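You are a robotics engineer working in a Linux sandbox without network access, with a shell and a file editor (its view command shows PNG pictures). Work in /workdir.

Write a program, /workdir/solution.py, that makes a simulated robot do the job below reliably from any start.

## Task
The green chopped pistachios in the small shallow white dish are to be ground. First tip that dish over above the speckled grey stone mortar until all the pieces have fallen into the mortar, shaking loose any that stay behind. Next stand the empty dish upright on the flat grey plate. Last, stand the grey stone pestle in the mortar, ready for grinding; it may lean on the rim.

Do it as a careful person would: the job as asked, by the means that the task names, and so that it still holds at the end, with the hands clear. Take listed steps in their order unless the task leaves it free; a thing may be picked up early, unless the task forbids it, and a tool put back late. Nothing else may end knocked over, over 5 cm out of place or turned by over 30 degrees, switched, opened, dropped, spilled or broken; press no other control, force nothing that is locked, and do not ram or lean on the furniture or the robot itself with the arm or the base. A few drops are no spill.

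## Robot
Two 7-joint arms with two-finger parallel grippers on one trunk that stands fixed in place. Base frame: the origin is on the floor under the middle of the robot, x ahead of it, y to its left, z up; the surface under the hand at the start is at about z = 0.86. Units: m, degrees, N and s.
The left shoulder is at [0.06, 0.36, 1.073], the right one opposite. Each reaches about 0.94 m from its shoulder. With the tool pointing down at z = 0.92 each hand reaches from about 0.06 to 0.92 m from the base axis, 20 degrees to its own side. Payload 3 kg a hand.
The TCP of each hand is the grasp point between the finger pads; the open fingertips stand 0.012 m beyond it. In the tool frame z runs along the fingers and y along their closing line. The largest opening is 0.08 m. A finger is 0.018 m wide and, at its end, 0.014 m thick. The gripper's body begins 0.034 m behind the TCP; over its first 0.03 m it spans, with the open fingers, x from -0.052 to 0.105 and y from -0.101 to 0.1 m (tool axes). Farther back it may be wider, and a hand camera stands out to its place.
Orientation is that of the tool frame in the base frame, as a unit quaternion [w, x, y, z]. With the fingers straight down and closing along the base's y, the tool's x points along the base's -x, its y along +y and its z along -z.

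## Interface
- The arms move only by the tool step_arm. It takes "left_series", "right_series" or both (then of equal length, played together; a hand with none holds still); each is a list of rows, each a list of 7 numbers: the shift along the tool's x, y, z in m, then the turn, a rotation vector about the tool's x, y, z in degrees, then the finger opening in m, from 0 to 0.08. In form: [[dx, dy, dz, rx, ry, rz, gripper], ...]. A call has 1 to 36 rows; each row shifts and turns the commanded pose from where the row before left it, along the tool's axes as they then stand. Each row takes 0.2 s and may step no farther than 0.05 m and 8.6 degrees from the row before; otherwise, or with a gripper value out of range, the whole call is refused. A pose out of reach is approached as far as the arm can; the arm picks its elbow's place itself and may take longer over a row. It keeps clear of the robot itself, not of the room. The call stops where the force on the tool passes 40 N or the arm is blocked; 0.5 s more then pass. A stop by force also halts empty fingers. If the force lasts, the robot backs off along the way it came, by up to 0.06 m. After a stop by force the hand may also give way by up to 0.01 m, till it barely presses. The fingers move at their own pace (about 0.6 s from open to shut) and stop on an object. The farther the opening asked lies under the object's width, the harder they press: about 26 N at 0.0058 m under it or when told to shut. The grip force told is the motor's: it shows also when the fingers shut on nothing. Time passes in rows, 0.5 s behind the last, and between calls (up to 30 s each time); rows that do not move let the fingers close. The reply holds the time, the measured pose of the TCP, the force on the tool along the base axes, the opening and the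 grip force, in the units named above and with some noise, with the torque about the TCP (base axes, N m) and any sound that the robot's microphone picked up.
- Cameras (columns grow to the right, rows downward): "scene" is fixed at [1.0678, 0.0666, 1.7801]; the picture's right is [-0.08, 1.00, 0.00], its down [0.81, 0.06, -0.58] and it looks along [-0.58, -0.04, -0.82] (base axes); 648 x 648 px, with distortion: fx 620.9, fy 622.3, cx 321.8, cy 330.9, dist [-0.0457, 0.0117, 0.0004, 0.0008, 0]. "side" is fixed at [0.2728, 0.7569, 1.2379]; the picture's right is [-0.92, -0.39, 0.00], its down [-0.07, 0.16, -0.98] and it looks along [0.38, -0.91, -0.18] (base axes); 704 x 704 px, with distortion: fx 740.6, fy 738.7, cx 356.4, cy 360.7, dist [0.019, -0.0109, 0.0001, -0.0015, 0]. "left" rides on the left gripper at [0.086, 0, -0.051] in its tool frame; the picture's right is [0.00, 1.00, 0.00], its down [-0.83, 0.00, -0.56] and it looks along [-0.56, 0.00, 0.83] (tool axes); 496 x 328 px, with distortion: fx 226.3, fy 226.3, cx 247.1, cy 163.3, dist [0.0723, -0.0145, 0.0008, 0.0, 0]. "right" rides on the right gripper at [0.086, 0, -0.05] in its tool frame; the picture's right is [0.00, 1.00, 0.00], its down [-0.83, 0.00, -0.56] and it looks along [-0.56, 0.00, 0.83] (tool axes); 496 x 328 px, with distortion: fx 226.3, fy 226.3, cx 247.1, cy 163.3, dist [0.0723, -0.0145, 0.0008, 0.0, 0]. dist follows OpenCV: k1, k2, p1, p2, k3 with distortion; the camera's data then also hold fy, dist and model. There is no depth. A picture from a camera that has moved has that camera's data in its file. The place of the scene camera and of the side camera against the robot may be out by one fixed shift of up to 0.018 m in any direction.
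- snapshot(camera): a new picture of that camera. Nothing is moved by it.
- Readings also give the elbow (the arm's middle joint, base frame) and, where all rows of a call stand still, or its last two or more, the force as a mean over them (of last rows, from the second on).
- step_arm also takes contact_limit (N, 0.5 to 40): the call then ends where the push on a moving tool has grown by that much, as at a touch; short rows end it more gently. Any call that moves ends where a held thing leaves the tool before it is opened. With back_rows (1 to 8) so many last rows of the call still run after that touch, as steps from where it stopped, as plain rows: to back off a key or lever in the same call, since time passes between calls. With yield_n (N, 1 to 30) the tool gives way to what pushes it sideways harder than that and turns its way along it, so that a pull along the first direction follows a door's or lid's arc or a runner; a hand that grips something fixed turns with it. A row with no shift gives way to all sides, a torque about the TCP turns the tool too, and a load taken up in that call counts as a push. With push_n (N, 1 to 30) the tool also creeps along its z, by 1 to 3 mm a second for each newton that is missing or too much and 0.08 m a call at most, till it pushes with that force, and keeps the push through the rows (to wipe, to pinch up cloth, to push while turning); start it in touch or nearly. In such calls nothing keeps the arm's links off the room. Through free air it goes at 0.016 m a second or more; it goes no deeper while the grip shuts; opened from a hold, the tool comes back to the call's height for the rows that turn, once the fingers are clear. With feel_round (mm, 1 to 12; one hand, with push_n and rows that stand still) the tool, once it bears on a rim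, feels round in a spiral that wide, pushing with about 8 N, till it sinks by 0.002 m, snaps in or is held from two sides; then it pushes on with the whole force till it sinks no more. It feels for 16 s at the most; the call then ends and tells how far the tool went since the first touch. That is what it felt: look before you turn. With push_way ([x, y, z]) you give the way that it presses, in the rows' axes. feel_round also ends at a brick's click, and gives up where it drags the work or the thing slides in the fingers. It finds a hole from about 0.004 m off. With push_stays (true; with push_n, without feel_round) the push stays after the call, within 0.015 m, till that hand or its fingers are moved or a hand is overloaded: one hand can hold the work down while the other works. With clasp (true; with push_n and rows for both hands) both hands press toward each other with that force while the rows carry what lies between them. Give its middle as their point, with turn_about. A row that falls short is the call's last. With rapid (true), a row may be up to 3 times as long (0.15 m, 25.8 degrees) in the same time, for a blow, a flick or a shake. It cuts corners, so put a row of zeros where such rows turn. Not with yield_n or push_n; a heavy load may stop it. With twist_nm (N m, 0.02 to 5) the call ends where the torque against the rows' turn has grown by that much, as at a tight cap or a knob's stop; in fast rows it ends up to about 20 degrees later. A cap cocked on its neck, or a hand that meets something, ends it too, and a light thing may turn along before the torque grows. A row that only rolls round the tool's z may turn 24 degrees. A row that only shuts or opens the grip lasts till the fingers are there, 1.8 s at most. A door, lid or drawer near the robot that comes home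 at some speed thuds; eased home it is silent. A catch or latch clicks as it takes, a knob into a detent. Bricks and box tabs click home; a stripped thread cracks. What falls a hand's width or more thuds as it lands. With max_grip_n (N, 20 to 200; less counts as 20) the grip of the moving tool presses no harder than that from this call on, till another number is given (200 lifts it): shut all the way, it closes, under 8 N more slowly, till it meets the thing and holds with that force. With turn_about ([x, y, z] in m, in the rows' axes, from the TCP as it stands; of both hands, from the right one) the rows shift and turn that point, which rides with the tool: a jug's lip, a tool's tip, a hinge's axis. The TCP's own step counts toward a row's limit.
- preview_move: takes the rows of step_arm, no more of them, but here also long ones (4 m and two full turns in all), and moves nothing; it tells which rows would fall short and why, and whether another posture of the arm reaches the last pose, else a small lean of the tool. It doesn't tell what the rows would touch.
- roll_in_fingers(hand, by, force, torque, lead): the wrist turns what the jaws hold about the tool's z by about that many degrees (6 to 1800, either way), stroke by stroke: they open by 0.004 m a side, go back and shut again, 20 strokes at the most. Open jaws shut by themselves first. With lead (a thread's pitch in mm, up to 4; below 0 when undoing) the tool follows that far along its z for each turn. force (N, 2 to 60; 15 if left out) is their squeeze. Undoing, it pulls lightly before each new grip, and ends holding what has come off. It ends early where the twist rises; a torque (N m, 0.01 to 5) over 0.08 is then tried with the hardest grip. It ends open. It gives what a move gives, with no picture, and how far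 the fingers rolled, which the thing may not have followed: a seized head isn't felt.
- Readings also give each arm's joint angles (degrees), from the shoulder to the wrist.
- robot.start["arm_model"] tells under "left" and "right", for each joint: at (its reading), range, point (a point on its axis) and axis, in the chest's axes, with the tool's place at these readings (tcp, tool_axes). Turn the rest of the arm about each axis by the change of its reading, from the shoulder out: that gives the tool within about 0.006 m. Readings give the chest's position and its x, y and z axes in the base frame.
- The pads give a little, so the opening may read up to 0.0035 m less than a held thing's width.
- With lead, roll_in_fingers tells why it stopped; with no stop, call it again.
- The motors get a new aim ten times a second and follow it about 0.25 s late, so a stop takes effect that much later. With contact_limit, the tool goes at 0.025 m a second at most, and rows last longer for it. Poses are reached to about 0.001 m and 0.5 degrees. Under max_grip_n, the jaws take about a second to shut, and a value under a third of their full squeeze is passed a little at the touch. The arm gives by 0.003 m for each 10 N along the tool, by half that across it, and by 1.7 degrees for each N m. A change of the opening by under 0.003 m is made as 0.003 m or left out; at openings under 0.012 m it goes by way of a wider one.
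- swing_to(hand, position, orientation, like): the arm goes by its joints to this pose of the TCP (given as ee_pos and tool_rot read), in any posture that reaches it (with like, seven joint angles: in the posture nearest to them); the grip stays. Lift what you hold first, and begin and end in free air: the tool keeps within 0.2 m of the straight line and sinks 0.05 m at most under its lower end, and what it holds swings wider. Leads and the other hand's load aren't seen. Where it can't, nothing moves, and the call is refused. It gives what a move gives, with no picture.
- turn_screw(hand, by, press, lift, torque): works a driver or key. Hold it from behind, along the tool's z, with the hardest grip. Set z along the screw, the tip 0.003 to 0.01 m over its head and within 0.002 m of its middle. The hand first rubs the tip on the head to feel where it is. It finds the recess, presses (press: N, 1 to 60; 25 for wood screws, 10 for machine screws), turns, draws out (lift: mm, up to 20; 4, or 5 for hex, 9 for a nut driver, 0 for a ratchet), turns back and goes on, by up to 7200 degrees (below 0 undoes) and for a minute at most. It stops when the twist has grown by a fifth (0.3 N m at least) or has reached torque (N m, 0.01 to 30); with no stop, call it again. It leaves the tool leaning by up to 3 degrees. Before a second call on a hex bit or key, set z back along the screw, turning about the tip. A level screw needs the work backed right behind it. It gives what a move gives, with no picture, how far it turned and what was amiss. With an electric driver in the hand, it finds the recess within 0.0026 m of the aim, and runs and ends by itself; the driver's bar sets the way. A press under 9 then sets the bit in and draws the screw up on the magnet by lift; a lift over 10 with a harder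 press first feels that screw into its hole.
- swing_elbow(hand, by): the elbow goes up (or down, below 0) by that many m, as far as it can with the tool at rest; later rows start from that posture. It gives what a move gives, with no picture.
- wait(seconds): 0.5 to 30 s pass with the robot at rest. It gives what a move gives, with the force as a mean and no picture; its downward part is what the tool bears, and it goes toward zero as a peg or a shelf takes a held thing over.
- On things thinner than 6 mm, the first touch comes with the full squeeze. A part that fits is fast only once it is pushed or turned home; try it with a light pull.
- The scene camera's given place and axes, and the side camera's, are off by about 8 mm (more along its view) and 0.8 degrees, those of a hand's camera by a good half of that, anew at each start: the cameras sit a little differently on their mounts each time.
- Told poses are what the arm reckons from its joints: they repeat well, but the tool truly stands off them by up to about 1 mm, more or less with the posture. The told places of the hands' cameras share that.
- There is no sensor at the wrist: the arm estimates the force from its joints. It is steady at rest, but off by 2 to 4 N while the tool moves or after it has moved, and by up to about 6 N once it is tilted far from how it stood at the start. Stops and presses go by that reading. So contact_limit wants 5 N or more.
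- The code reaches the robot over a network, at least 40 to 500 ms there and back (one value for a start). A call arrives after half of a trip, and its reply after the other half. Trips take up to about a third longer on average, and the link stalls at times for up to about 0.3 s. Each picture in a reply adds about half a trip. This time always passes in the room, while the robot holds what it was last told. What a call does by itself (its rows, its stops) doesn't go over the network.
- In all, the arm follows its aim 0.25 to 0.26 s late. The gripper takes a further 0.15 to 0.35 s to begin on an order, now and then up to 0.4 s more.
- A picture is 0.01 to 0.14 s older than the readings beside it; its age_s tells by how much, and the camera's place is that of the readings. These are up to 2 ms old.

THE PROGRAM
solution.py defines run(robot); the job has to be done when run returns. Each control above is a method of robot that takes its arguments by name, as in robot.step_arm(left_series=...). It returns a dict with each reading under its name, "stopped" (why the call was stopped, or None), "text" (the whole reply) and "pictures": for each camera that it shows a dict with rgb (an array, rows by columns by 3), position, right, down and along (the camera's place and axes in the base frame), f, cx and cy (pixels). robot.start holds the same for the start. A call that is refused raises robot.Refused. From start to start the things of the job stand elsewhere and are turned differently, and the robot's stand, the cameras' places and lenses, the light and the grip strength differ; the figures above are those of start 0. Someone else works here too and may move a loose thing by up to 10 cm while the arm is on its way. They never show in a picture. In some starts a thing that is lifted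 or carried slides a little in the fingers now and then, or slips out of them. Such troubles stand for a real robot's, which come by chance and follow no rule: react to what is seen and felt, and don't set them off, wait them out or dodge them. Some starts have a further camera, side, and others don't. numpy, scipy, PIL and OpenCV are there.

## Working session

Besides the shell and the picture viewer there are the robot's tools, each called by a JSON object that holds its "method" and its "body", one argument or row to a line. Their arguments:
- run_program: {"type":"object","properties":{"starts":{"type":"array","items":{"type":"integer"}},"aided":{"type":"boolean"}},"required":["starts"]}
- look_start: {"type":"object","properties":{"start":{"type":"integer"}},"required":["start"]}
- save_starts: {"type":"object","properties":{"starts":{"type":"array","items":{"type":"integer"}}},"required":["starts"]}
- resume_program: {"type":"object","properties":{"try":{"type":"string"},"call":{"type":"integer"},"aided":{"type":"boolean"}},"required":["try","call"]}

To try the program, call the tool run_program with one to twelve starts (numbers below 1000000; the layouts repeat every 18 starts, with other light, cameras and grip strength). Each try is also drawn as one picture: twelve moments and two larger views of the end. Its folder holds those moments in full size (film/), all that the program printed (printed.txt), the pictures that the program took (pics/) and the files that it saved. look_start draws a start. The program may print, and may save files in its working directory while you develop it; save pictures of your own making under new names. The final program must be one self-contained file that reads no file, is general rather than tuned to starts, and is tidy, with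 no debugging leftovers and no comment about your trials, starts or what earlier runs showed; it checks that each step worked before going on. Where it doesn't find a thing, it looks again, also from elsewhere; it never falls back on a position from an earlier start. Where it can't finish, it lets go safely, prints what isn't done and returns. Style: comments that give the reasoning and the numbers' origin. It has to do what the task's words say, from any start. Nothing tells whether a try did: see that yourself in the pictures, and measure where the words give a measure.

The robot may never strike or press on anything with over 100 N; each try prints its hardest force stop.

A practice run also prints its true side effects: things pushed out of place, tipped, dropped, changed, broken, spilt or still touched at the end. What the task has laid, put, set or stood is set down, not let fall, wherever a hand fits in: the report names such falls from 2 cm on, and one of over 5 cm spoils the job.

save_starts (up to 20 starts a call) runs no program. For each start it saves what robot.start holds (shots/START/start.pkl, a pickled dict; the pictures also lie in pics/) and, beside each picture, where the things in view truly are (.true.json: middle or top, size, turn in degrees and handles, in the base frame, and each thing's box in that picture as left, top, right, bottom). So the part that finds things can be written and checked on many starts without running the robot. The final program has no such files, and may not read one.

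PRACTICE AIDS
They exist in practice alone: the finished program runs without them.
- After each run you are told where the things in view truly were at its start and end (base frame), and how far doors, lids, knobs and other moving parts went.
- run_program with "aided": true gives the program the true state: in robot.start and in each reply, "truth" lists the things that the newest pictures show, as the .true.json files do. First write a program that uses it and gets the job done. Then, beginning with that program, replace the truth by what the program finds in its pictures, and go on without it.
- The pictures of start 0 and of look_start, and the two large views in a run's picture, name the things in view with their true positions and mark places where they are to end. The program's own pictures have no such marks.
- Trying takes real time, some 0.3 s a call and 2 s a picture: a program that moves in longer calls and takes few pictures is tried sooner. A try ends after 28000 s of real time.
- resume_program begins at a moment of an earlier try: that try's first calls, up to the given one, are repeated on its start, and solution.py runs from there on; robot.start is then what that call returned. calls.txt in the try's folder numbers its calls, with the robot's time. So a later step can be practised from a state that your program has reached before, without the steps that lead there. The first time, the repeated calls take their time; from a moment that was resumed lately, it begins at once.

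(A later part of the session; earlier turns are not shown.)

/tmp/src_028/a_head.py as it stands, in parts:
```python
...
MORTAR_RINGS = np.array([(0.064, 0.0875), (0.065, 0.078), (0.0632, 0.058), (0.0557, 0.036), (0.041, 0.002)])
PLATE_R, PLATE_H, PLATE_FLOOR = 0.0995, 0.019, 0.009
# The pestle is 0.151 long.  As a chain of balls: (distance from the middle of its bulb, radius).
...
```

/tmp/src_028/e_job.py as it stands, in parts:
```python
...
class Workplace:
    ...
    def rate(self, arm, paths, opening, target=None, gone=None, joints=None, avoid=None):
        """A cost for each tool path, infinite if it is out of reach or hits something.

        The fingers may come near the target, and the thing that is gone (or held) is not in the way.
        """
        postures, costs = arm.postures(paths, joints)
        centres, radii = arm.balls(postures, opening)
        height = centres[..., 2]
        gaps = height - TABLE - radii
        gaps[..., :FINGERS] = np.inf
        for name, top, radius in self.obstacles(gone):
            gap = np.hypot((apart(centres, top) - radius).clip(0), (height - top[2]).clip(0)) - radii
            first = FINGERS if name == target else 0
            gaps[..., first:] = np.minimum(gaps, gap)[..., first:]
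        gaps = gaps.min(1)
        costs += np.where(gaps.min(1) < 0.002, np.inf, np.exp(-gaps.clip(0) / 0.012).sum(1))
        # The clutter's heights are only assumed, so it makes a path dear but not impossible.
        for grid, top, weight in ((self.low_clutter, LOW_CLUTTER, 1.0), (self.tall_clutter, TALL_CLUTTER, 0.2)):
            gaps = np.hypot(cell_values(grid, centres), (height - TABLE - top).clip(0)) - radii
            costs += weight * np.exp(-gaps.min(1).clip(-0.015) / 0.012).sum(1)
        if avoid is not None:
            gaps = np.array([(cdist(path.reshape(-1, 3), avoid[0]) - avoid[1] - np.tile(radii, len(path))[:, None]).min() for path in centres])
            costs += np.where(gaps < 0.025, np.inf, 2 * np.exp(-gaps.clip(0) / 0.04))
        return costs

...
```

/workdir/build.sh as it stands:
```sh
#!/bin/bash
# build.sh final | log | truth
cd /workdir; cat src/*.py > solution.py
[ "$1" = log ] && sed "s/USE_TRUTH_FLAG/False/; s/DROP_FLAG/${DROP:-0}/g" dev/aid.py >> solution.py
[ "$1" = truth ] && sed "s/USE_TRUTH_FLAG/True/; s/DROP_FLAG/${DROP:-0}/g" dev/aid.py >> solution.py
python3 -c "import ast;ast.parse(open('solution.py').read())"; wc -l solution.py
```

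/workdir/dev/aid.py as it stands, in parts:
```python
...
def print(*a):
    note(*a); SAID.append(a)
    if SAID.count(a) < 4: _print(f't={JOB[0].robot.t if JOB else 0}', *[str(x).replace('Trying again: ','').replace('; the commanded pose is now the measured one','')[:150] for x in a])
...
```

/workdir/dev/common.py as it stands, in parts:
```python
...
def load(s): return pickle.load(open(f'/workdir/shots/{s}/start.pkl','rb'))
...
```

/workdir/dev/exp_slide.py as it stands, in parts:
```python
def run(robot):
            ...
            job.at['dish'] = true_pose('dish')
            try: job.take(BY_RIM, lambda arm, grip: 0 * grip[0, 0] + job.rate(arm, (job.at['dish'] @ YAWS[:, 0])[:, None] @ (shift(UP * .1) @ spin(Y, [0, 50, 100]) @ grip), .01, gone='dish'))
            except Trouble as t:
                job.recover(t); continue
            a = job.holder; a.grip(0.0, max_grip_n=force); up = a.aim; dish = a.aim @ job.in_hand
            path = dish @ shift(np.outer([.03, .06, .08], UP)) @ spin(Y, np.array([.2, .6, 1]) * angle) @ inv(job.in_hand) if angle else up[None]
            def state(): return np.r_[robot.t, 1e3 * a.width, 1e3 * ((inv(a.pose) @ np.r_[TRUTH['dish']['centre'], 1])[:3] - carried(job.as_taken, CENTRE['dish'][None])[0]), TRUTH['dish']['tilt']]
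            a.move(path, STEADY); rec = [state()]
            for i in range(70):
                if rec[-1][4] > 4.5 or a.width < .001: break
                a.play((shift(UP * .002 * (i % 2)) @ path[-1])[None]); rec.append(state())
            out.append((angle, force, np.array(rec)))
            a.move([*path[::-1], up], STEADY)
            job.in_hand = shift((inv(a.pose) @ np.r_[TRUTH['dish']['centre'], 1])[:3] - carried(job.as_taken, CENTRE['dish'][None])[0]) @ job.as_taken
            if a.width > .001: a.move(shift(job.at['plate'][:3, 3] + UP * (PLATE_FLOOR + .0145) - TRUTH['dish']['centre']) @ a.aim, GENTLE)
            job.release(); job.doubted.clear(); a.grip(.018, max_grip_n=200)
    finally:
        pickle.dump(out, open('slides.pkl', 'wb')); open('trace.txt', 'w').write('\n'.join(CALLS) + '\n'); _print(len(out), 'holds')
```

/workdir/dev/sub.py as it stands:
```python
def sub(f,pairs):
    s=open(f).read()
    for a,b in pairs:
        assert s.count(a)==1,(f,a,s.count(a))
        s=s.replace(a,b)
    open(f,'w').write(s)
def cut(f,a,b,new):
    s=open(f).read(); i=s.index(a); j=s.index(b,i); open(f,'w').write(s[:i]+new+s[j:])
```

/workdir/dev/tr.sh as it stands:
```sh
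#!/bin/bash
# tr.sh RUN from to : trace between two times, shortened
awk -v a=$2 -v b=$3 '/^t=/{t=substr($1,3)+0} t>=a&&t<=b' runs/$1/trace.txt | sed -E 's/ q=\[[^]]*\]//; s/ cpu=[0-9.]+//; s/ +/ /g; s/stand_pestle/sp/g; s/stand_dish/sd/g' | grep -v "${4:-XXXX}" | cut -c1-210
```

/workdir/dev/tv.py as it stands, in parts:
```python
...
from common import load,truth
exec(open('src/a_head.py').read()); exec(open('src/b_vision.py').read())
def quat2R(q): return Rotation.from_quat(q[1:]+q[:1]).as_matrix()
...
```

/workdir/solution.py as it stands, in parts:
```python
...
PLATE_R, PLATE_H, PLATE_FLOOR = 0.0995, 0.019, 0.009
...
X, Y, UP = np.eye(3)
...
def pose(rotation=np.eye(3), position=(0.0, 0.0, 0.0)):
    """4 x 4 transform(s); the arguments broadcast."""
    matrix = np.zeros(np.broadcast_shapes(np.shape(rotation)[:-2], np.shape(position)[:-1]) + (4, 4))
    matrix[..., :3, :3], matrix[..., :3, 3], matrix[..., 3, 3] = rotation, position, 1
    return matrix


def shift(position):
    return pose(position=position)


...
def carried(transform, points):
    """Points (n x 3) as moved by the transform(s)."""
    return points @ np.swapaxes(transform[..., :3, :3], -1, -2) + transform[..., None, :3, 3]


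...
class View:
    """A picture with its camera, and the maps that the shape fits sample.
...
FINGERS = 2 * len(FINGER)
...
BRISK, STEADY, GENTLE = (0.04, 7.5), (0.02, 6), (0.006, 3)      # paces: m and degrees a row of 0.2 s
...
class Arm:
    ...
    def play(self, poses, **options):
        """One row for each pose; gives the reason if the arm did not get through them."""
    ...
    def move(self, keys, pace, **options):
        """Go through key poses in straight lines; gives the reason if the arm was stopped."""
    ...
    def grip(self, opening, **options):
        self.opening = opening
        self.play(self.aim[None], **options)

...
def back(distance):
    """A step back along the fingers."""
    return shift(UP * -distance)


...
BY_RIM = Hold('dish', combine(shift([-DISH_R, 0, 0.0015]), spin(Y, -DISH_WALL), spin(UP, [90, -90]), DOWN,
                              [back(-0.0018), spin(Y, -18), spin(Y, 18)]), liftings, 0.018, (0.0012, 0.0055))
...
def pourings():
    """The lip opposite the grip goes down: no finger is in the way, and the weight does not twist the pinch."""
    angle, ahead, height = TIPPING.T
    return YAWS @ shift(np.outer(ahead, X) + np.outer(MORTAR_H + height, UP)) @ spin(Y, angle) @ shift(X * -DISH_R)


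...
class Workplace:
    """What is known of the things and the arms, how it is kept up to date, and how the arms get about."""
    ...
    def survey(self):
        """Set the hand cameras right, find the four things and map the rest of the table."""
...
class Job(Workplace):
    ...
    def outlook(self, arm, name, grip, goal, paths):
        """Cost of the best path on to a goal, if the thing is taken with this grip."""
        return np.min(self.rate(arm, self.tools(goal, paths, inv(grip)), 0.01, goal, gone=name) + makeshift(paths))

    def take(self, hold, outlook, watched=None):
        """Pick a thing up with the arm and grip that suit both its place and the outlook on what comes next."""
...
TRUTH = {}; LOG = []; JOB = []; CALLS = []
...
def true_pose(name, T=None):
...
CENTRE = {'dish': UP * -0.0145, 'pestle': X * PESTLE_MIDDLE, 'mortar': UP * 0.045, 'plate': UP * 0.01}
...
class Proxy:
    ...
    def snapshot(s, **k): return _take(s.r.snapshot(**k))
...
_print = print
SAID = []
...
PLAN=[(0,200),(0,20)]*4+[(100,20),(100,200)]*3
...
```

```bash
cd /workdir && grep -h "lower<set_down<stand_dish" runs/028*/trace.txt | sed -E 's/ q=\[[^]]*\]//' | cut -c1-170; python3 - <<'E'
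exec(open('dev/sub.py').read())
sub('src/a_head.py',[("0.0995, 0.019, 0.009","0.0995, 0.019, 0.006")])
sub('src/e_job.py',[("            first = FINGERS if name == target else 0\n","            first = FINGERS if name == target or (name, target) == ('plate', 'dish') else 0\n"),
("        The fingers may come near the target, and the thing that is gone (or held) is not in the way.","        The fingers may come near the target and the plate under a dish; the thing that is gone (or held) is not in the way.")])
E
./build.sh log >/dev/null; (echo 'PLAN=[(0,200),(0,20)]*4+[(100,20),(100,200)]*3'; cat dev/exp_slide.py) >> solution.py
```

```text
t=62.2 l lower<set_down<stand_dish n=5 p=[0.5904, -0.2618, 0.9019] w=0.0024 G=29.3 F=[-0.4, -0.6, 1.9] held err=[ 1.4 -0.7 -1.8] tilt=0  
t=76.2 l lower<set_down<stand_dish n=5 p=[0.5464, -0.1628, 0.8958] w=0.0041 G=29.9 F=[-0.4, -0.5, -2.3] held err=[-1.1 -1.1  0.7] tilt=0  
t=73.6 l lower<set_down<stand_dish n=5 p=[0.6126, -0.131, 0.8968] w=0.0042 G=44.8 F=[2.5, 0.9, 0.7] held err=[-2.3  0.2 -2. ] tilt=1  
t=121.3 l lower<set_down<stand_dish n=5 p=[0.4722, -0.3315, 0.9001] w=0.0025 G=22.0 F=[2.0, 1.0, -0.3] held err=[-1.5 -1.5  1. ] tilt=0  
t=65.4 l lower<set_down<stand_dish n=5 p=[0.5077, -0.2261, 0.8973] w=0.0041 G=22.1 F=[0.1, -0.7, -2.0] held err=[ 1.2 -0.9 -1.3] tilt=0  
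t=64.4 l lower<set_down<stand_dish n=5 p=[0.5703, -0.1264, 0.8966] w=0.004 G=33.7 F=[-1.7, 1.6, 0.0] held err=[-0.6 -0.7 -0.6] tilt=1  
t=65.5 l lower<set_down<stand_dish n=5 p=[0.6324, -0.1868, 0.8963] w=0.0044 G=33.6 F=[1.6, -0.2, 0.8] held err=[-0.4 -1.6 -1.2] tilt=2  
t=71.3 l lower<set_down<stand_dish n=5 p=[0.5091, -0.3736, 0.8976] w=0.0043 G=31.3 F=[0.4, 0.3, -3.1] held err=[ 2.3  2.1 -0.5] tilt=2  
```

{"method": "run_program", "body": {
  "starts": [56,7],
  "aided": true
}}

```text
start 56: the program ran to its end; ended at 1036 s after 978 calls; force stops 0; side effects: none; picture: runs/031_start56/film.png
truly, at the start (base frame, m): dish of chopped pistachios middle [0.871, 0.272, 0.875], turned 4.0 degrees; mortar middle [0.602, 0.093, 0.905], turned 108.0 degrees; side plate middle [0.652, -0.226, 0.87], turned -101.0 degrees; pestle middle [0.581, 0.333, 0.879], turned -28.0 degrees; mortar top [0.602, 0.093, 0.884], turned 108.0 degrees
truly, at the end (base frame, m): dish of chopped pistachios middle [0.651, -0.221, 0.881], turned -6.0 degrees; mortar middle [0.602, 0.093, 0.905], turned 108.0 degrees; side plate middle [0.652, -0.226, 0.87], turned -101.0 degrees; pestle middle [0.581, 0.333, 0.879], turned -28.0 degrees; mortar top [0.602, 0.093, 0.884], turned 108.0 degrees; pinch bowl middle [0.913, -0.111, 0.881], turned -90.0 degrees; utensil drawer middle [0.713, -0.04, 0.742], slid to 0.0 (shut 0.0, open 0.34); mixing bowl middle [0.95, -0.3, 0.919], turned -90.0 degrees; fluted ramekin middle [0.987, -0.08, 0.879], turned -90.0 degrees; place mat middle [1.01, -0.316, 0.861], its own corners [[0.77, -0.149, 0.862], [0.77, -0.482, 0.862], [1.25, -0.482, 0.862], [1.25, -0.149, 0.862]], 100% lying open; ramekin of semolina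 middle [0.97, 0.11, 0.883], turned -90.0 degrees
truly, parts that move: kitchen scale tare button slides from 0 (shut) to 2 (open) mm: -0 at the start, -0 to -0 on the way, -0 at the end; utensil drawer slides from 0 (shut) to 340 (open) mm: 0 at the start, 0 to 0 on the way, 0 at the end
12 holds

start 7: the program ran to its end; ended at 1102 s after 1204 calls; force stops 0; side effects: none; picture: runs/031_start7/film.png
truly, at the start (base frame, m): dish of chopped pistachios middle [0.764, 0.158, 0.875], turned 7.0 degrees; mortar middle [0.6, 0.083, 0.905], turned 178.0 degrees; side plate middle [0.593, -0.269, 0.87], turned 72.0 degrees; pestle middle [0.859, 0.324, 0.879], turned 24.0 degrees; mortar top [0.6, 0.083, 0.884], turned 178.0 degrees
truly, at the end (base frame, m): dish of chopped pistachios middle [0.593, -0.266, 0.881], turned 18.0 degrees; mortar middle [0.6, 0.083, 0.905], turned 178.0 degrees; side plate middle [0.593, -0.269, 0.87], turned 72.0 degrees; pestle middle [0.859, 0.324, 0.879], turned 24.0 degrees; pinch bowl middle [0.863, -0.111, 0.881], turned -90.0 degrees; utensil drawer middle [0.663, -0.04, 0.742], slid to 0.0 (shut 0.0, open 0.34); mixing bowl middle [0.9, -0.3, 0.919], turned -90.0 degrees; fluted ramekin middle [0.937, -0.08, 0.879], turned -90.0 degrees; place mat middle [0.96, -0.316, 0.861], its own corners [[0.72, -0.15, 0.862], [0.72, -0.483, 0.862], [1.2, -0.483, 0.862], [1.2, -0.15, 0.862]], 100% lying open
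truly, parts that move: kitchen scale tare button slides from 0 (shut) to 2 (open) mm: -0 at the start, -0 to -0 on the way, -0 at the end; utensil drawer slides from 0 (shut) to 340 (open) mm: 0 at the start, 0 to 0 on the way, 0 at the end
13 holds
```

```bash
cd /workdir && cat > dev/sl.py <<'E'
import pickle,sys,glob,numpy as np
for r in sorted(glob.glob(f'runs/{sys.argv[1]}*/slides.pkl')):
    print(r)
    for a,f,R in pickle.load(open(r,'rb')):
        d=np.diff(R,axis=0); ev=np.where((np.abs(d[:,1])>.25)|(np.linalg.norm(d[:,2:5],axis=1)>2.2))[0]
        print(a,f,f'T{R[-1,0]-R[0,0]:.0f} w{R[0,1]:.1f} z{R[0,4]:.0f}|',' '.join(f'{R[i+1,0]-R[0,0]:.0f}s:w{R[i+1,1]:.1f},x{d[i,2]:+.0f},z{d[i,4]:+.0f}' for i in ev),f'| end w{R[-1,1]:.1f} z{R[-1,4]:.0f}')
E
python3 dev/sl.py 031
```

```text
runs/031_start56/slides.pkl
0 200 T61 w3.4 z1| 35s:w2.5,x-0,z-0 | end w2.5 z1
0 20 T62 w4.5 z1|  | end w4.5 z1
0 200 T0 w3.9 z10|  | end w3.9 z10
0 20 T62 w4.5 z1|  | end w4.5 z1
0 200 T0 w3.9 z10|  | end w3.9 z10
0 20 T62 w4.2 z2| 35s:w3.4,x+0,z+1 | end w3.4 z3
100 20 T62 w4.2 z0| 32s:w3.6,x-0,z+0 | end w3.4 z0
100 200 T62 w4.2 z-1|  | end w4.2 z-1
100 20 T62 w2.8 z-0|  | end w2.8 z-1
100 200 T62 w4.2 z-1|  | end w4.2 z-1
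100 20 T62 w4.2 z-1|  | end w4.2 z-1
100 200 T62 w3.9 z-1|  | end w3.9 z-1
runs/031_start7/slides.pkl
0 200 T53 w4.0 z-0| 27s:w3.7,x+0,z+0 | end w3.7 z1
0 20 T53 w4.0 z0| 1s:w4.3,x+0,z+0 | end w4.3 z-0
0 200 T53 w4.0 z-0|  | end w4.0 z-0
0 20 T53 w4.3 z-0| 50s:w4.0,x+1,z+0 | end w4.0 z-0
0 200 T53 w4.0 z0|  | end w4.0 z0
0 20 T53 w4.3 z-0|  | end w4.3 z0
0 200 T53 w4.0 z0|  | end w4.0 z0
100 20 T53 w4.0 z-1| 14s:w3.4,x+1,z-0 | end w3.4 z0
100 200 T53 w2.2 z4|  | end w2.2 z4
100 20 T54 w4.0 z-0|  | end w4.0 z-0
100 200 T53 w3.4 z-0|  | end w3.4 z0
100 20 T53 w3.7 z1|  | end w3.7 z1
100 200 T53 w4.0 z1|  | end w4.0 z1
```

```bash
cd /workdir && python3 - <<'E'
exec(open('dev/sub.py').read())
sub('dev/exp_slide.py',[("a.play((shift(UP * .002 * (i % 2)) @ path[-1])[None]); rec.append(state())","a.move(shift(Y * .05 * (1 - 2 * (i % 2))) @ path[-1], STEADY); rec.append(state())"),("range(70)","range(40)")])
E
./build.sh log >/dev/null; (echo 'PLAN=[(0,200),(0,20)]*8'; cat dev/exp_slide.py) >> solution.py
```

```text
(no output)
```

{"method": "run_program", "body": {
  "starts": [56,7],
  "aided": true
}}

```text
start 56: the program ran to its end; ended at 908 s after 601 calls; force stops 0; side effects: none; picture: runs/032_start56/film.png
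truly, at the start (base frame, m): dish of chopped pistachios middle [0.871, 0.272, 0.875], turned 4.0 degrees; mortar middle [0.602, 0.093, 0.905], turned 108.0 degrees; side plate middle [0.652, -0.226, 0.87], turned -101.0 degrees; pestle middle [0.581, 0.333, 0.879], turned -28.0 degrees; mortar top [0.602, 0.093, 0.884], turned 108.0 degrees
truly, at the end (base frame, m): dish of chopped pistachios middle [0.65, -0.224, 0.881], turned 63.0 degrees; mortar middle [0.602, 0.093, 0.905], turned 108.0 degrees; side plate middle [0.652, -0.225, 0.87], turned -102.0 degrees; pestle middle [0.581, 0.333, 0.879], turned -28.0 degrees; mortar top [0.602, 0.093, 0.884], turned 108.0 degrees; pinch bowl middle [0.913, -0.111, 0.881], turned -90.0 degrees; utensil drawer middle [0.713, -0.04, 0.742], slid to 0.0 (shut 0.0, open 0.34); mixing bowl middle [0.95, -0.3, 0.919], turned -90.0 degrees; fluted ramekin middle [0.987, -0.08, 0.879], turned -90.0 degrees; place mat middle [1.01, -0.316, 0.861], its own corners [[0.77, -0.149, 0.862], [0.77, -0.482, 0.862], [1.25, -0.482, 0.862], [1.25, -0.149, 0.862]], 100% lying open; ramekin of semolina middle [0.97, 0.11, 0.883], turned -90.0 degrees
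truly, parts that move: kitchen scale tare button slides from 0 (shut) to 2 (open) mm: -0 at the start, -0 to -0 on the way, -0 at the end; utensil drawer slides from 0 (shut) to 340 (open) mm: 0 at the start, 0 to 0 on the way, 0 at the end; linen drawer slides from 0 (shut) to 340 (open) mm: 0 at the start, 0 to 0 on the way, 0 at the end
15 holds

start 7: the program ran to its end; ended at 922 s after 660 calls; force stops 0; side effects: something was spilt; picture: runs/032_start7/film.png
truly, at the start (base frame, m): dish of chopped pistachios middle [0.764, 0.158, 0.875], turned 7.0 degrees; mortar middle [0.6, 0.083, 0.905], turned 178.0 degrees; side plate middle [0.593, -0.269, 0.87], turned 72.0 degrees; pestle middle [0.859, 0.324, 0.879], turned 24.0 degrees; mortar top [0.6, 0.083, 0.884], turned 178.0 degrees
truly, at the end (base frame, m): dish of chopped pistachios middle [0.594, -0.268, 0.881], turned 25.0 degrees; mortar middle [0.6, 0.083, 0.905], turned 178.0 degrees; side plate middle [0.593, -0.271, 0.87], turned 72.0 degrees; pestle middle [0.859, 0.324, 0.879], turned 24.0 degrees; pinch bowl middle [0.863, -0.111, 0.881], turned -90.0 degrees; utensil drawer middle [0.663, -0.04, 0.742], slid to 0.0 (shut 0.0, open 0.34); mixing bowl middle [0.9, -0.3, 0.919], turned -90.0 degrees; fluted ramekin middle [0.937, -0.08, 0.879], turned -90.0 degrees; place mat middle [0.96, -0.316, 0.861], its own corners [[0.72, -0.15, 0.862], [0.72, -0.483, 0.862], [1.2, -0.483, 0.862], [1.2, -0.15, 0.862]], 100% lying open
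truly, parts that move: kitchen scale tare button slides from 0 (shut) to 2 (open) mm: -0 at the start, -0 to -0 on the way, -0 at the end; utensil drawer slides from 0 (shut) to 340 (open) mm: 0 at the start, 0 to 0 on the way, 0 at the end; linen drawer slides from 0 (shut) to 340 (open) mm: 0 at the start, 0 to 0 on the way, 0 at the end
t=21.2 the dish has slid in the fingers by 0.006 m.
14 holds
```

```bash
cd /workdir && python3 dev/sl.py 032
```

```text
runs/032_start56/slides.pkl
0 200 T23 w3.9 z2| 5s:w3.1,x-0,z+1 8s:w2.8,x-0,z+1 23s:w2.5,x+1,z+4 | end w2.5 z5
0 20 T35 w3.9 z0| 15s:w2.8,x+0,z+1 35s:w2.5,x-0,z+4 | end w2.5 z6
0 200 T52 w4.5 z-0| 40s:w3.6,x+1,z+3 45s:w3.1,x-0,z+0 47s:w2.8,x-0,z+0 52s:w2.2,x+0,z+3 | end w2.2 z7
0 20 T33 w4.5 z0| 10s:w4.2,x+1,z+2 12s:w3.9,x-1,z-0 19s:w3.1,x-1,z+1 22s:w2.8,x+1,z+2 26s:w2.5,x-0,z+0 33s:w2.5,x+0,z+6 | end w2.5 z9
0 200 T67 w4.2 z0| 3s:w3.9,x-1,z+0 47s:w3.6,x+1,z-0 54s:w2.8,x-1,z-0 67s:w2.5,x-1,z+3 | end w2.5 z5
0 20 T47 w3.9 z3| 22s:w3.6,x-1,z+1 28s:w3.1,x+0,z+0 30s:w2.8,x+0,z+0 32s:w2.5,x-1,z-1 | end w2.5 z5
0 200 T37 w4.2 z0| 10s:w3.9,x-0,z+3 | end w3.9 z5
0 200 T37 w4.2 z1| 5s:w2.5,x-1,z+2 37s:w2.5,x+0,z+4 | end w2.5 z5
0 20 T16 w4.5 z1| 1s:w3.9,x-0,z+2 14s:w2.8,x-0,z+0 16s:w2.5,x+1,z+6 | end w2.5 z8
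0 200 T23 w3.6 z1| 17s:w3.1,x-0,z+0 22s:w2.8,x+0,z+1 23s:w2.2,x-0,z+6 | end w2.2 z8
0 20 T16 w4.5 z1| 11s:w4.2,x+0,z+2 14s:w3.1,x+0,z+1 16s:w2.2,x-1,z+6 | end w2.2 z10
0 200 T13 w3.4 z1| 11s:w2.8,x+1,z-0 13s:w2.2,x+1,z+7 | end w2.2 z8
0 20 T68 w4.5 z1| 15s:w4.5,x+0,z+3 27s:w4.2,x-0,z+1 | end w4.2 z4
0 200 T1 w3.1 z2| 1s:w0.0,x+3,z+23 | end w0.0 z25
0 20 T1 w4.2 z4| 1s:w4.5,x+0,z+0 | end w4.5 z5
runs/032_start7/slides.pkl
0 20 T6 w4.3 z-0| 3s:w4.7,x+0,z+1 5s:w2.8,x-0,z+1 6s:w2.2,x-0,z+9 | end w2.2 z11
0 200 T40 w4.0 z0| 12s:w3.7,x+0,z+0 20s:w3.4,x+0,z+0 25s:w2.8,x-0,z-0 40s:w1.9,x-1,z+7 | end w1.9 z9
0 20 T6 w3.1 z0| 3s:w2.8,x-0,z+2 6s:w2.2,x-0,z+8 | end w2.2 z11
0 200 T36 w4.3 z0| 12s:w4.0,x-0,z+1 26s:w3.4,x+1,z+1 29s:w2.5,x-1,z-0 36s:w1.9,x-0,z+7 | end w1.9 z9
0 20 T62 w4.3 z-0| 1s:w4.7,x+0,z+0 20s:w4.3,x-1,z+0 50s:w4.0,x-0,z-0 58s:w3.1,x+0,z+1 59s:w2.8,x-1,z+0 | end w2.8 z1
0 20 T62 w4.7 z-0| 46s:w4.3,x-0,z+1 60s:w4.0,x+1,z+0 | end w4.0 z2
0 200 T59 w4.3 z0| 9s:w4.0,x-1,z-0 34s:w3.7,x+0,z-0 48s:w3.4,x+0,z-1 59s:w2.2,x+0,z+4 | end w2.2 z6
0 20 T57 w4.7 z-1| 22s:w4.3,x-0,z+1 26s:w3.1,x+0,z+2 57s:w2.5,x-0,z+7 | end w2.5 z8
0 200 T62 w4.3 z0| 4s:w4.0,x+1,z+2 11s:w3.7,x-0,z+0 55s:w3.4,x-1,z-0 | end w3.4 z2
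0 20 T31 w4.3 z-1| 1s:w3.7,x-0,z+1 9s:w2.8,x+1,z+0 31s:w2.5,x-0,z+5 | end w2.5 z6
0 200 T1 w4.3 z0| 1s:w0.0,x+2,z+31 | end w0.0 z31
0 20 T18 w4.3 z1| 9s:w3.4,x-0,z+1 18s:w2.5,x+1,z+6 | end w2.5 z9
0 200 T36 w4.3 z0| 9s:w3.7,x+1,z+1 14s:w2.5,x+0,z-0 36s:w2.2,x+0,z+6 | end w2.2 z7
0 20 T10 w4.3 z0| 1s:w4.7,x-0,z+0 4s:w4.3,x-0,z+2 6s:w4.0,x+1,z+0 9s:w3.4,x-0,z+0 10s:w2.2,x+0,z+6 | end w2.2 z9
```

```bash
cd /workdir && dev/tr.sh 032_start7 8 112 'stand_by\|find\|grip<take' | cut -c1-180| sed -E 's/ F=\[[^]]*\]//'; ls runs/032_start7/film; ls runs/032_start7/pics | grep png | head -40 | tr '\n' ' '
```

```text
t=12.2 l set_out<take<pour n=28 p=[0.7369, 0.2281, 1.0192] w=0.08 G=0.0 
t=15.4 l take<pour n=5 p=[0.7506, 0.2079, 0.9277] w=0.0177 G=0.0 
t=16.4 l take<pour n=1 p=[0.7515, 0.2078, 0.928] w=0.0177 G=0.0 
t=18.5 l take<pour n=7 p=[0.7543, 0.1967, 0.8899] w=0.0177 G=0.0 
t=21.2 l take<pour n=5 p=[0.7541, 0.1967, 0.9202] w=0.0056 G=26.0 held err=[ 1.6 -2.7 14.9] tilt=14 
 held dish #4 q=1.00 err=[ 1.9 -0.2 0.7] moved=[1.4 0. 6.4]
Trying again: the dish has slid in the fingers by 0.006 m.
t=22.3 l grip<recover n=1 p=[0.7541, 0.1964, 0.9197] w=0.0037 G=41.1 held err=[ 1.9 -0.5 1.2] tilt=2 
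t=23.2 l recover n=1 p=[0.7536, 0.1962, 0.93] w=0.0037 G=40.9 held err=[ 2. -0.5 1.5] tilt=0 
t=24.9 l recover n=6 p=[0.7541, 0.197, 1.0296] w=0.0037 G=40.5 held err=[ 1.5 -0.8 1.3] tilt=0 
t=33.7 l set_out<carry<set_down<let_go<recover n=19 p=[0.5828, -0.1132, 1.0157] w=0.0019 G=41.1 held err=[-0.1 1.5 6.4] tilt=3 
 held dish #5 q=1.00 err=[ 2.1 1.6 -0.4] moved=[ 0.4 0. 13.5]
t=35.6 l set_down<let_go<recover n=5 p=[0.607, -0.0982, 0.9266] w=0.0019 G=41.5 held err=[ 1.9 1.2 -0.5] tilt=3 
 held dish #6 q=1.00 err=[ 3.3 -0.8 -1.1] moved=[-1.1 0. 14.1]
t=37.0 l set_down<let_go<recover n=2 p=[0.6068, -0.0989, 0.928] w=0.0019 G=41.1 held err=[ 3.7 0. -0.6] tilt=5 
t=38.6 l lower<set_down<let_go<recover n=5 p=[0.6071, -0.0996, 0.9009] w=0.0019 G=41.0 held err=[ 2. -0.7 -3.6] tilt=4 
t=39.6 l grip<release<set_down<let_go<recover n=1 p=[0.6075, -0.0989, 0.8995] w=0.0177 G=0.0 
t=41.1 l release<set_down<let_go<recover n=5 p=[0.5984, -0.111, 0.9476] w=0.0177 G=0.1 
t=42.5 l release<set_down<let_go<recover n=4 p=[0.5983, -0.1113, 1.0196] w=0.0177 G=0.1 
t=46.4 l set_out<take<pour n=10 p=[0.5802, -0.1105, 1.019] w=0.0177 G=0.0 
t=48.9 l take<pour n=5 p=[0.6028, -0.097, 0.9277] w=0.0177 G=0.1 
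t=49.8 l take<pour n=1 p=[0.6026, -0.096, 0.9276] w=0.0177 G=0.0 
t=52.0 l take<pour n=7 p=[0.6129, -0.0906, 0.8893] w=0.0177 G=0.0 
t=54.7 l grip<better_pinch<take<pour n=1 p=[0.6127, -0.0905, 0.8894] w=0.0183 G=0.0 
t=56.2 l better_pinch<take<pour n=5 p=[0.6177, -0.0972, 0.889] w=0.0183 G=0.1 
t=57.2 l grip<better_pinch<take<pour n=1 p=[0.6179, -0.0973, 0.8895] w=0.004 G=41.1 
t=58.8 l take<pour n=5 p=[0.6179, -0.098, 0.9199] w=0.004 G=40.8 held err=[ 0.8 0.7 -0.3] tilt=1 
 held dish #11 q=1.00 err=[ 0.5 1.6 -1.6] moved=[1.2 0. 1.3]
t=63.1 l set_out<carry<pour n=16 p=[0.5731, 0.0354, 1.0169] w=0.0037 G=40.7 held err=[-0.6 0.8 -0.5] tilt=0 
 held dish #12 q=1.00 err=[ 0.2 1.2 -1.3] moved=[1.6 0. 2.1]
t=66.6 l pour n=11 p=[0.5751, 0.0367, 1.0476] w=0.0031 G=40.8 held err=[-0.7 1. -1.6] tilt=50 
 held dish #14 q=1.00 err=[-1.3 0.7 -1.6] moved=[1.3 0. 2.2]
t=75.2 l pour n=36 p=[0.6157, 0.1107, 1.0761] w=0.0031 G=40.6 held err=[-1.8 -0.8 -0.7] tilt=118 
t=76.8 l pour n=5 p=[0.6228, 0.1232, 1.084] w=0.0031 G=41.5 held err=[-1.9 -1.2 -0.6] tilt=128 
 held dish #16 q=1.00 err=[-1.6 -0.3 -0.9] moved=[1.7 0. 1.3]
 pieces #16 0.00
t=83.3 l pour n=27 p=[0.5738, 0.0365, 1.0161] w=0.0031 G=40.7 held err=[-0.7 1.3 -0.3] tilt=1 
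 held dish #17 q=1.00 err=[-0.4 1.3 -1.8] moved=[1.3 0. 1.8]
t=94.7 l set_out<carry<set_down<sd n=29 p=[0.5486, -0.2078, 1.0168] w=0.0022 G=40.1 held err=[0.9 0.4 5.9] tilt=2 
 held dish #19 q=1.00 err=[ 0.6 -2.4 -2.1] moved=[-1. 0. 10.]
t=96.7 l set_down<sd n=5 p=[0.5716, -0.2285, 0.9309] w=0.0015 G=41.3 held err=[ 0.2 -1.3 4.1] tilt=4 
 held dish #21 q=1.00 err=[ 1.5 -4.5 -5.8] moved=[-3.2 0. 20.2]
t=98.3 l set_down<sd n=2 p=[0.5728, -0.2262, 0.94] w=0.0015 G=41.6 held err=[ 0.9 -5.1 -5.8] tilt=5 
t=100.0 l lower<set_down<sd n=5 p=[0.5733, -0.226, 0.912] w=0.0015 G=41.3 held err=[ 0.4 -4.9 -5.8] tilt=5 
t=101.1 l grip<release<set_down<sd n=1 p=[0.5733, -0.226, 0.9123] w=0.0177 G=0.0 
t=102.7 l release<set_down<sd n=5 p=[0.566, -0.2136, 0.9595] w=0.0177 G=0.0 
t=104.1 l release<set_down<sd n=4 p=[0.5664, -0.214, 1.0201] w=0.0177 G=0.1 
 pieces #23 0.00
00_0s.png
01_40s.png
02_83s.png
03_118s.png
04_168s.png
05_235s.png
06_291s.png
07_401s.png
08_551s.png
09_681s.png
10_796s.png
11_922s.png
000_left.png 000_right.png 000_scene.png 000_side.png 008_left.png 010_left.png 016_left.png 026_left.png 028_left.png 035_left.png 036_right.png 041_left.png 043_left.png 053_left.png 057_left.png 058_right.png 060_left.png 061_right.png 065_left.png 068_left.png 069_right.png 076_left.png 077_right.png 079_left.png 080_right.png 087_left.png 088_left.png 089_right.png 097_right.png 100_right.png 115_right.png 117_right.png 141_right.png 143_right.png 189_right.png 191_right.png 214_right.png 216_right.png 256_right.png 259_right.png 
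```

View /workdir/runs/032_start7/film.png

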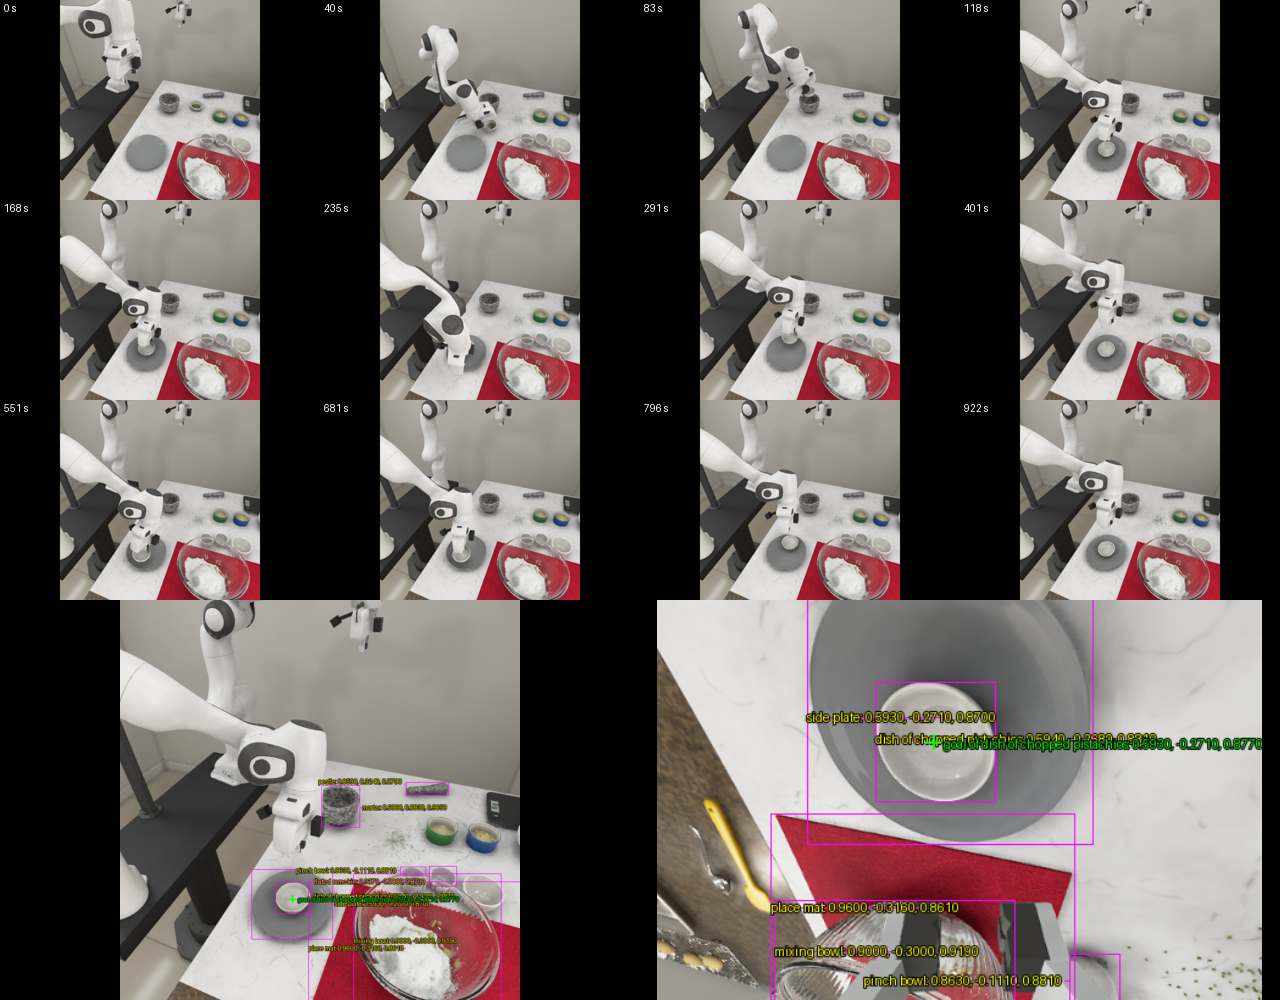

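```bash
cd /workdir && python3 - <<'E'
import cv2,numpy as np
r='runs/032_start7/pics/'; ims=[cv2.imread(r+f) for f in('010_left.png','016_left.png','026_left.png','036_right.png')]
cv2.imwrite('pics/a.png',cv2.resize(np.vstack([np.hstack(ims[:2]),np.hstack(ims[2:])]),None,fx=1.4,fy=1.4))
E
sed -n 10,22p runs/032_start7/calls.txt | cut -c1-200
```

```text
10 18.5 s step_arm
11 19.7 s step_arm
12 21.2 s step_arm
13 21.3 s snapshot
14 22.3 s step_arm
15 23.2 s step_arm
16 24.9 s step_arm
17 25.1 s preview_move
18 29.3 s step_arm
19 29.3 s preview_move
20 33.7 s step_arm
21 33.8 s snapshot
22 35.6 s step_arm
```

View /workdir/pics/a.png

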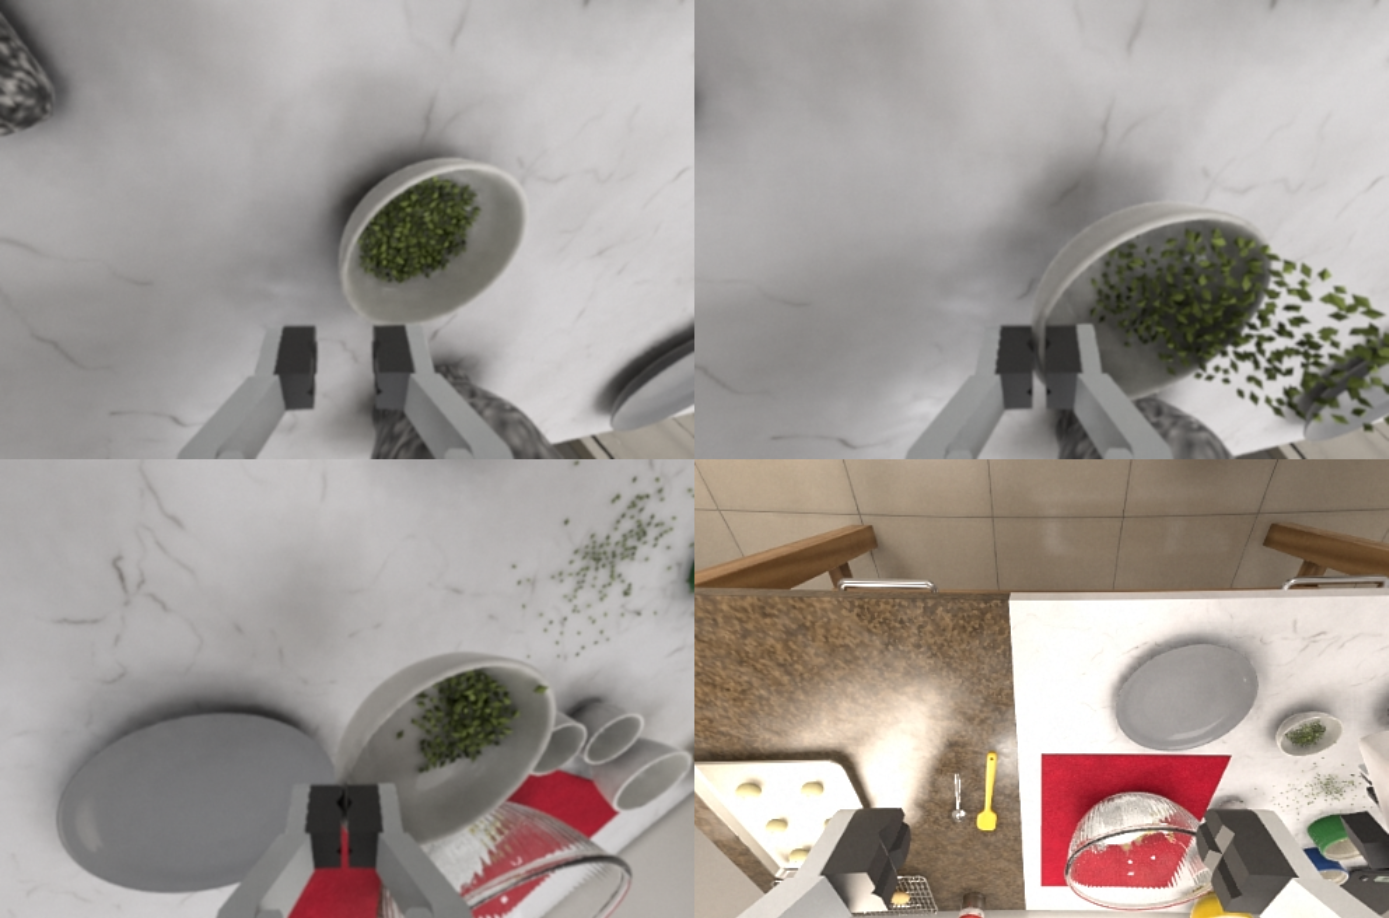

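```bash
cd /workdir
cat > dev/exp_lift.py <<'E'

def run(robot):
    TRUTH.clear(); LOG.clear(); CALLS.clear(); JOB.clear(); SAID.clear()
    robot = Proxy(robot); job = Job(robot); out = []; job.survey(); home = true_pose('dish')
    Workplace.find = lambda self, name, view, near: (true_pose(name), 1.0)
    def loose():
        p = robot.snapshot(camera='scene')['pictures']['scene']; v = View(p)
        return p['rgb']
    job.take(BY_RIM, lambda arm, grip: job.outlook(arm, 'dish', grip, 'mortar', pourings()))
    a = job.holder; grip = inv(job.as_taken); a.move(job.way_up[2], GENTLE); a.grip(.018)
    frame = job.way_up[2] @ job.as_taken; yaw0 = TRUTH['dish']['turned'] if 'turned' in TRUTH['dish'] else 0
    try:
        for k, force in enumerate(PLAN):
            if TRUTH['dish']['tilt'] > 10: break
            tool = pose(frame[:3, :3], true_pose('dish')[:3, 3]) @ grip
            if norm((tool - a.aim)[:3, 3]) > .002: a.move([a.aim @ back(.04), tool @ back(.04), tool], STEADY)
            a.grip(0.0, max_grip_n=force); w0 = a.width
            def state(): return np.r_[robot.t, 1e3 * a.width, 1e3 * ((inv(a.pose) @ np.r_[TRUTH['dish']['centre'], 1])[:3] - carried(job.as_taken, CENTRE['dish'][None])[0]), TRUTH['dish']['tilt']]
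            rec = [state()]
            a.move(shift(UP * .03) @ tool, GENTLE); rec.append(state())
            a.move(shift(UP * .03 + (home - tool @ job.as_taken)[:3, 3] * [1, 1, 0] + X * .005) @ tool, GENTLE); rec.append(state())
            event = np.abs(np.array(rec)[1:, 4] - rec[0][4]).max() > 3 or a.width < .001
            if a.width > .001: a.move(shift(UP * (.875 - TRUTH['dish']['centre'][2])) @ a.aim, GENTLE)
            a.grip(.018)
            pic = None
            if event or k % 10 == 0:
                a.move(a.aim @ back(.13), STEADY); pic = robot.snapshot(camera=a.side)['pictures'][a.side]['rgb']
            out.append((force, np.array(rec), event, pic))
    finally:
        pickle.dump(out, open('lifts.pkl', 'wb')); _print(len(out), 'lifts', sum(o[2] for o in out), 'events')
E
./build.sh log >/dev/null; (echo 'PLAN=[20]*60+[200]*60'; cat dev/exp_lift.py) >> solution.py
```

```text
(no output)
```

{"method": "run_program", "body": {
  "starts": [7,56],
  "aided": true
}}

```text
start 7: the program ran to its end; ended at 983 s after 701 calls; force stops 0; side effects: spilled 4 ml or g; something was spilt; picture: runs/033_start7/film.png
truly, at the start (base frame, m): dish of chopped pistachios middle [0.764, 0.158, 0.875], turned 7.0 degrees; mortar middle [0.6, 0.083, 0.905], turned 178.0 degrees; side plate middle [0.593, -0.269, 0.87], turned 72.0 degrees; pestle middle [0.859, 0.324, 0.879], turned 24.0 degrees; mortar top [0.6, 0.083, 0.884], turned 178.0 degrees
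truly, at the end (base frame, m): dish of chopped pistachios middle [0.769, 0.16, 0.875], turned -37.0 degrees; mortar middle [0.6, 0.083, 0.905], turned 178.0 degrees; side plate middle [0.593, -0.269, 0.87], turned 72.0 degrees; pestle middle [0.859, 0.324, 0.879], turned 24.0 degrees; ramekin of semolina middle [0.92, 0.11, 0.883], turned -90.0 degrees; ramekin of gram flour middle [1.04, 0.12, 0.883], turned -90.0 degrees; utensil drawer middle [0.663, -0.04, 0.742], slid to 0.0 (shut 0.0, open 0.34); pinch bowl middle [0.863, -0.111, 0.881], turned -90.0 degrees; kitchen scale tare button middle [1.084, 0.245, 0.879], slid to -0.0 (shut 0.0, open 0.002); fluted ramekin middle [0.937, -0.08, 0.879], turned -90.0 degrees; small bowl middle [1.03, -0.105, 0.888], turned -90.0 degrees; kitchen scale middle [1.17, 0.3, 0.869], turned -90.0 degrees; bowl of flour middle [1.2, 0.13, 0.894], turned -90.0 degrees
truly, parts that move: kitchen scale tare button slides from 0 (shut) to 2 (open) mm: -0 at the start, -0 to -0 on the way, -0 at the end; utensil drawer slides from 0 (shut) to 340 (open) mm: 0 at the start, 0 to 0 on the way, 0 at the end
120 lifts 17 events

start 56: the program ran to its end; ended at 1027 s after 681 calls; force stops 0; side effects: spilled 3 ml or g; something was spilt; picture: runs/033_start56/film.png
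truly, at the start (base frame, m): dish of chopped pistachios middle [0.871, 0.272, 0.875], turned 4.0 degrees; mortar middle [0.602, 0.093, 0.905], turned 108.0 degrees; side plate middle [0.652, -0.226, 0.87], turned -101.0 degrees; pestle middle [0.581, 0.333, 0.879], turned -28.0 degrees; mortar top [0.602, 0.093, 0.884], turned 108.0 degrees
truly, at the end (base frame, m): dish of chopped pistachios middle [0.875, 0.272, 0.875], turned -5.0 degrees; mortar middle [0.602, 0.093, 0.905], turned 108.0 degrees; side plate middle [0.652, -0.226, 0.87], turned -101.0 degrees; pestle middle [0.581, 0.333, 0.879], turned -28.0 degrees; mortar top [0.602, 0.093, 0.884], turned 108.0 degrees; ramekin of semolina middle [0.97, 0.11, 0.883], turned -90.0 degrees; ramekin of gram flour middle [1.09, 0.12, 0.883], turned -90.0 degrees; kitchen scale tare button middle [1.134, 0.245, 0.879], slid to -0.0 (shut 0.0, open 0.002); utensil drawer middle [0.713, -0.04, 0.742], slid to 0.0 (shut 0.0, open 0.34); fluted ramekin middle [0.987, -0.08, 0.879], turned -90.0 degrees; pinch bowl middle [0.913, -0.111, 0.881], turned -90.0 degrees; kitchen scale middle [1.22, 0.3, 0.869], turned -90.0 degrees; bowl of flour middle [1.25, 0.13, 0.894], turned -90.0 degrees; small bowl middle [1.081, -0.105, 0.888], turned -90.0 degrees
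truly, parts that move: kitchen scale tare button slides from 0 (shut) to 2 (open) mm: -0 at the start, -0 to -0 on the way, -0 at the end; utensil drawer slides from 0 (shut) to 340 (open) mm: 0 at the start, 0 to 0 on the way, 0 at the end
120 lifts 13 events
```

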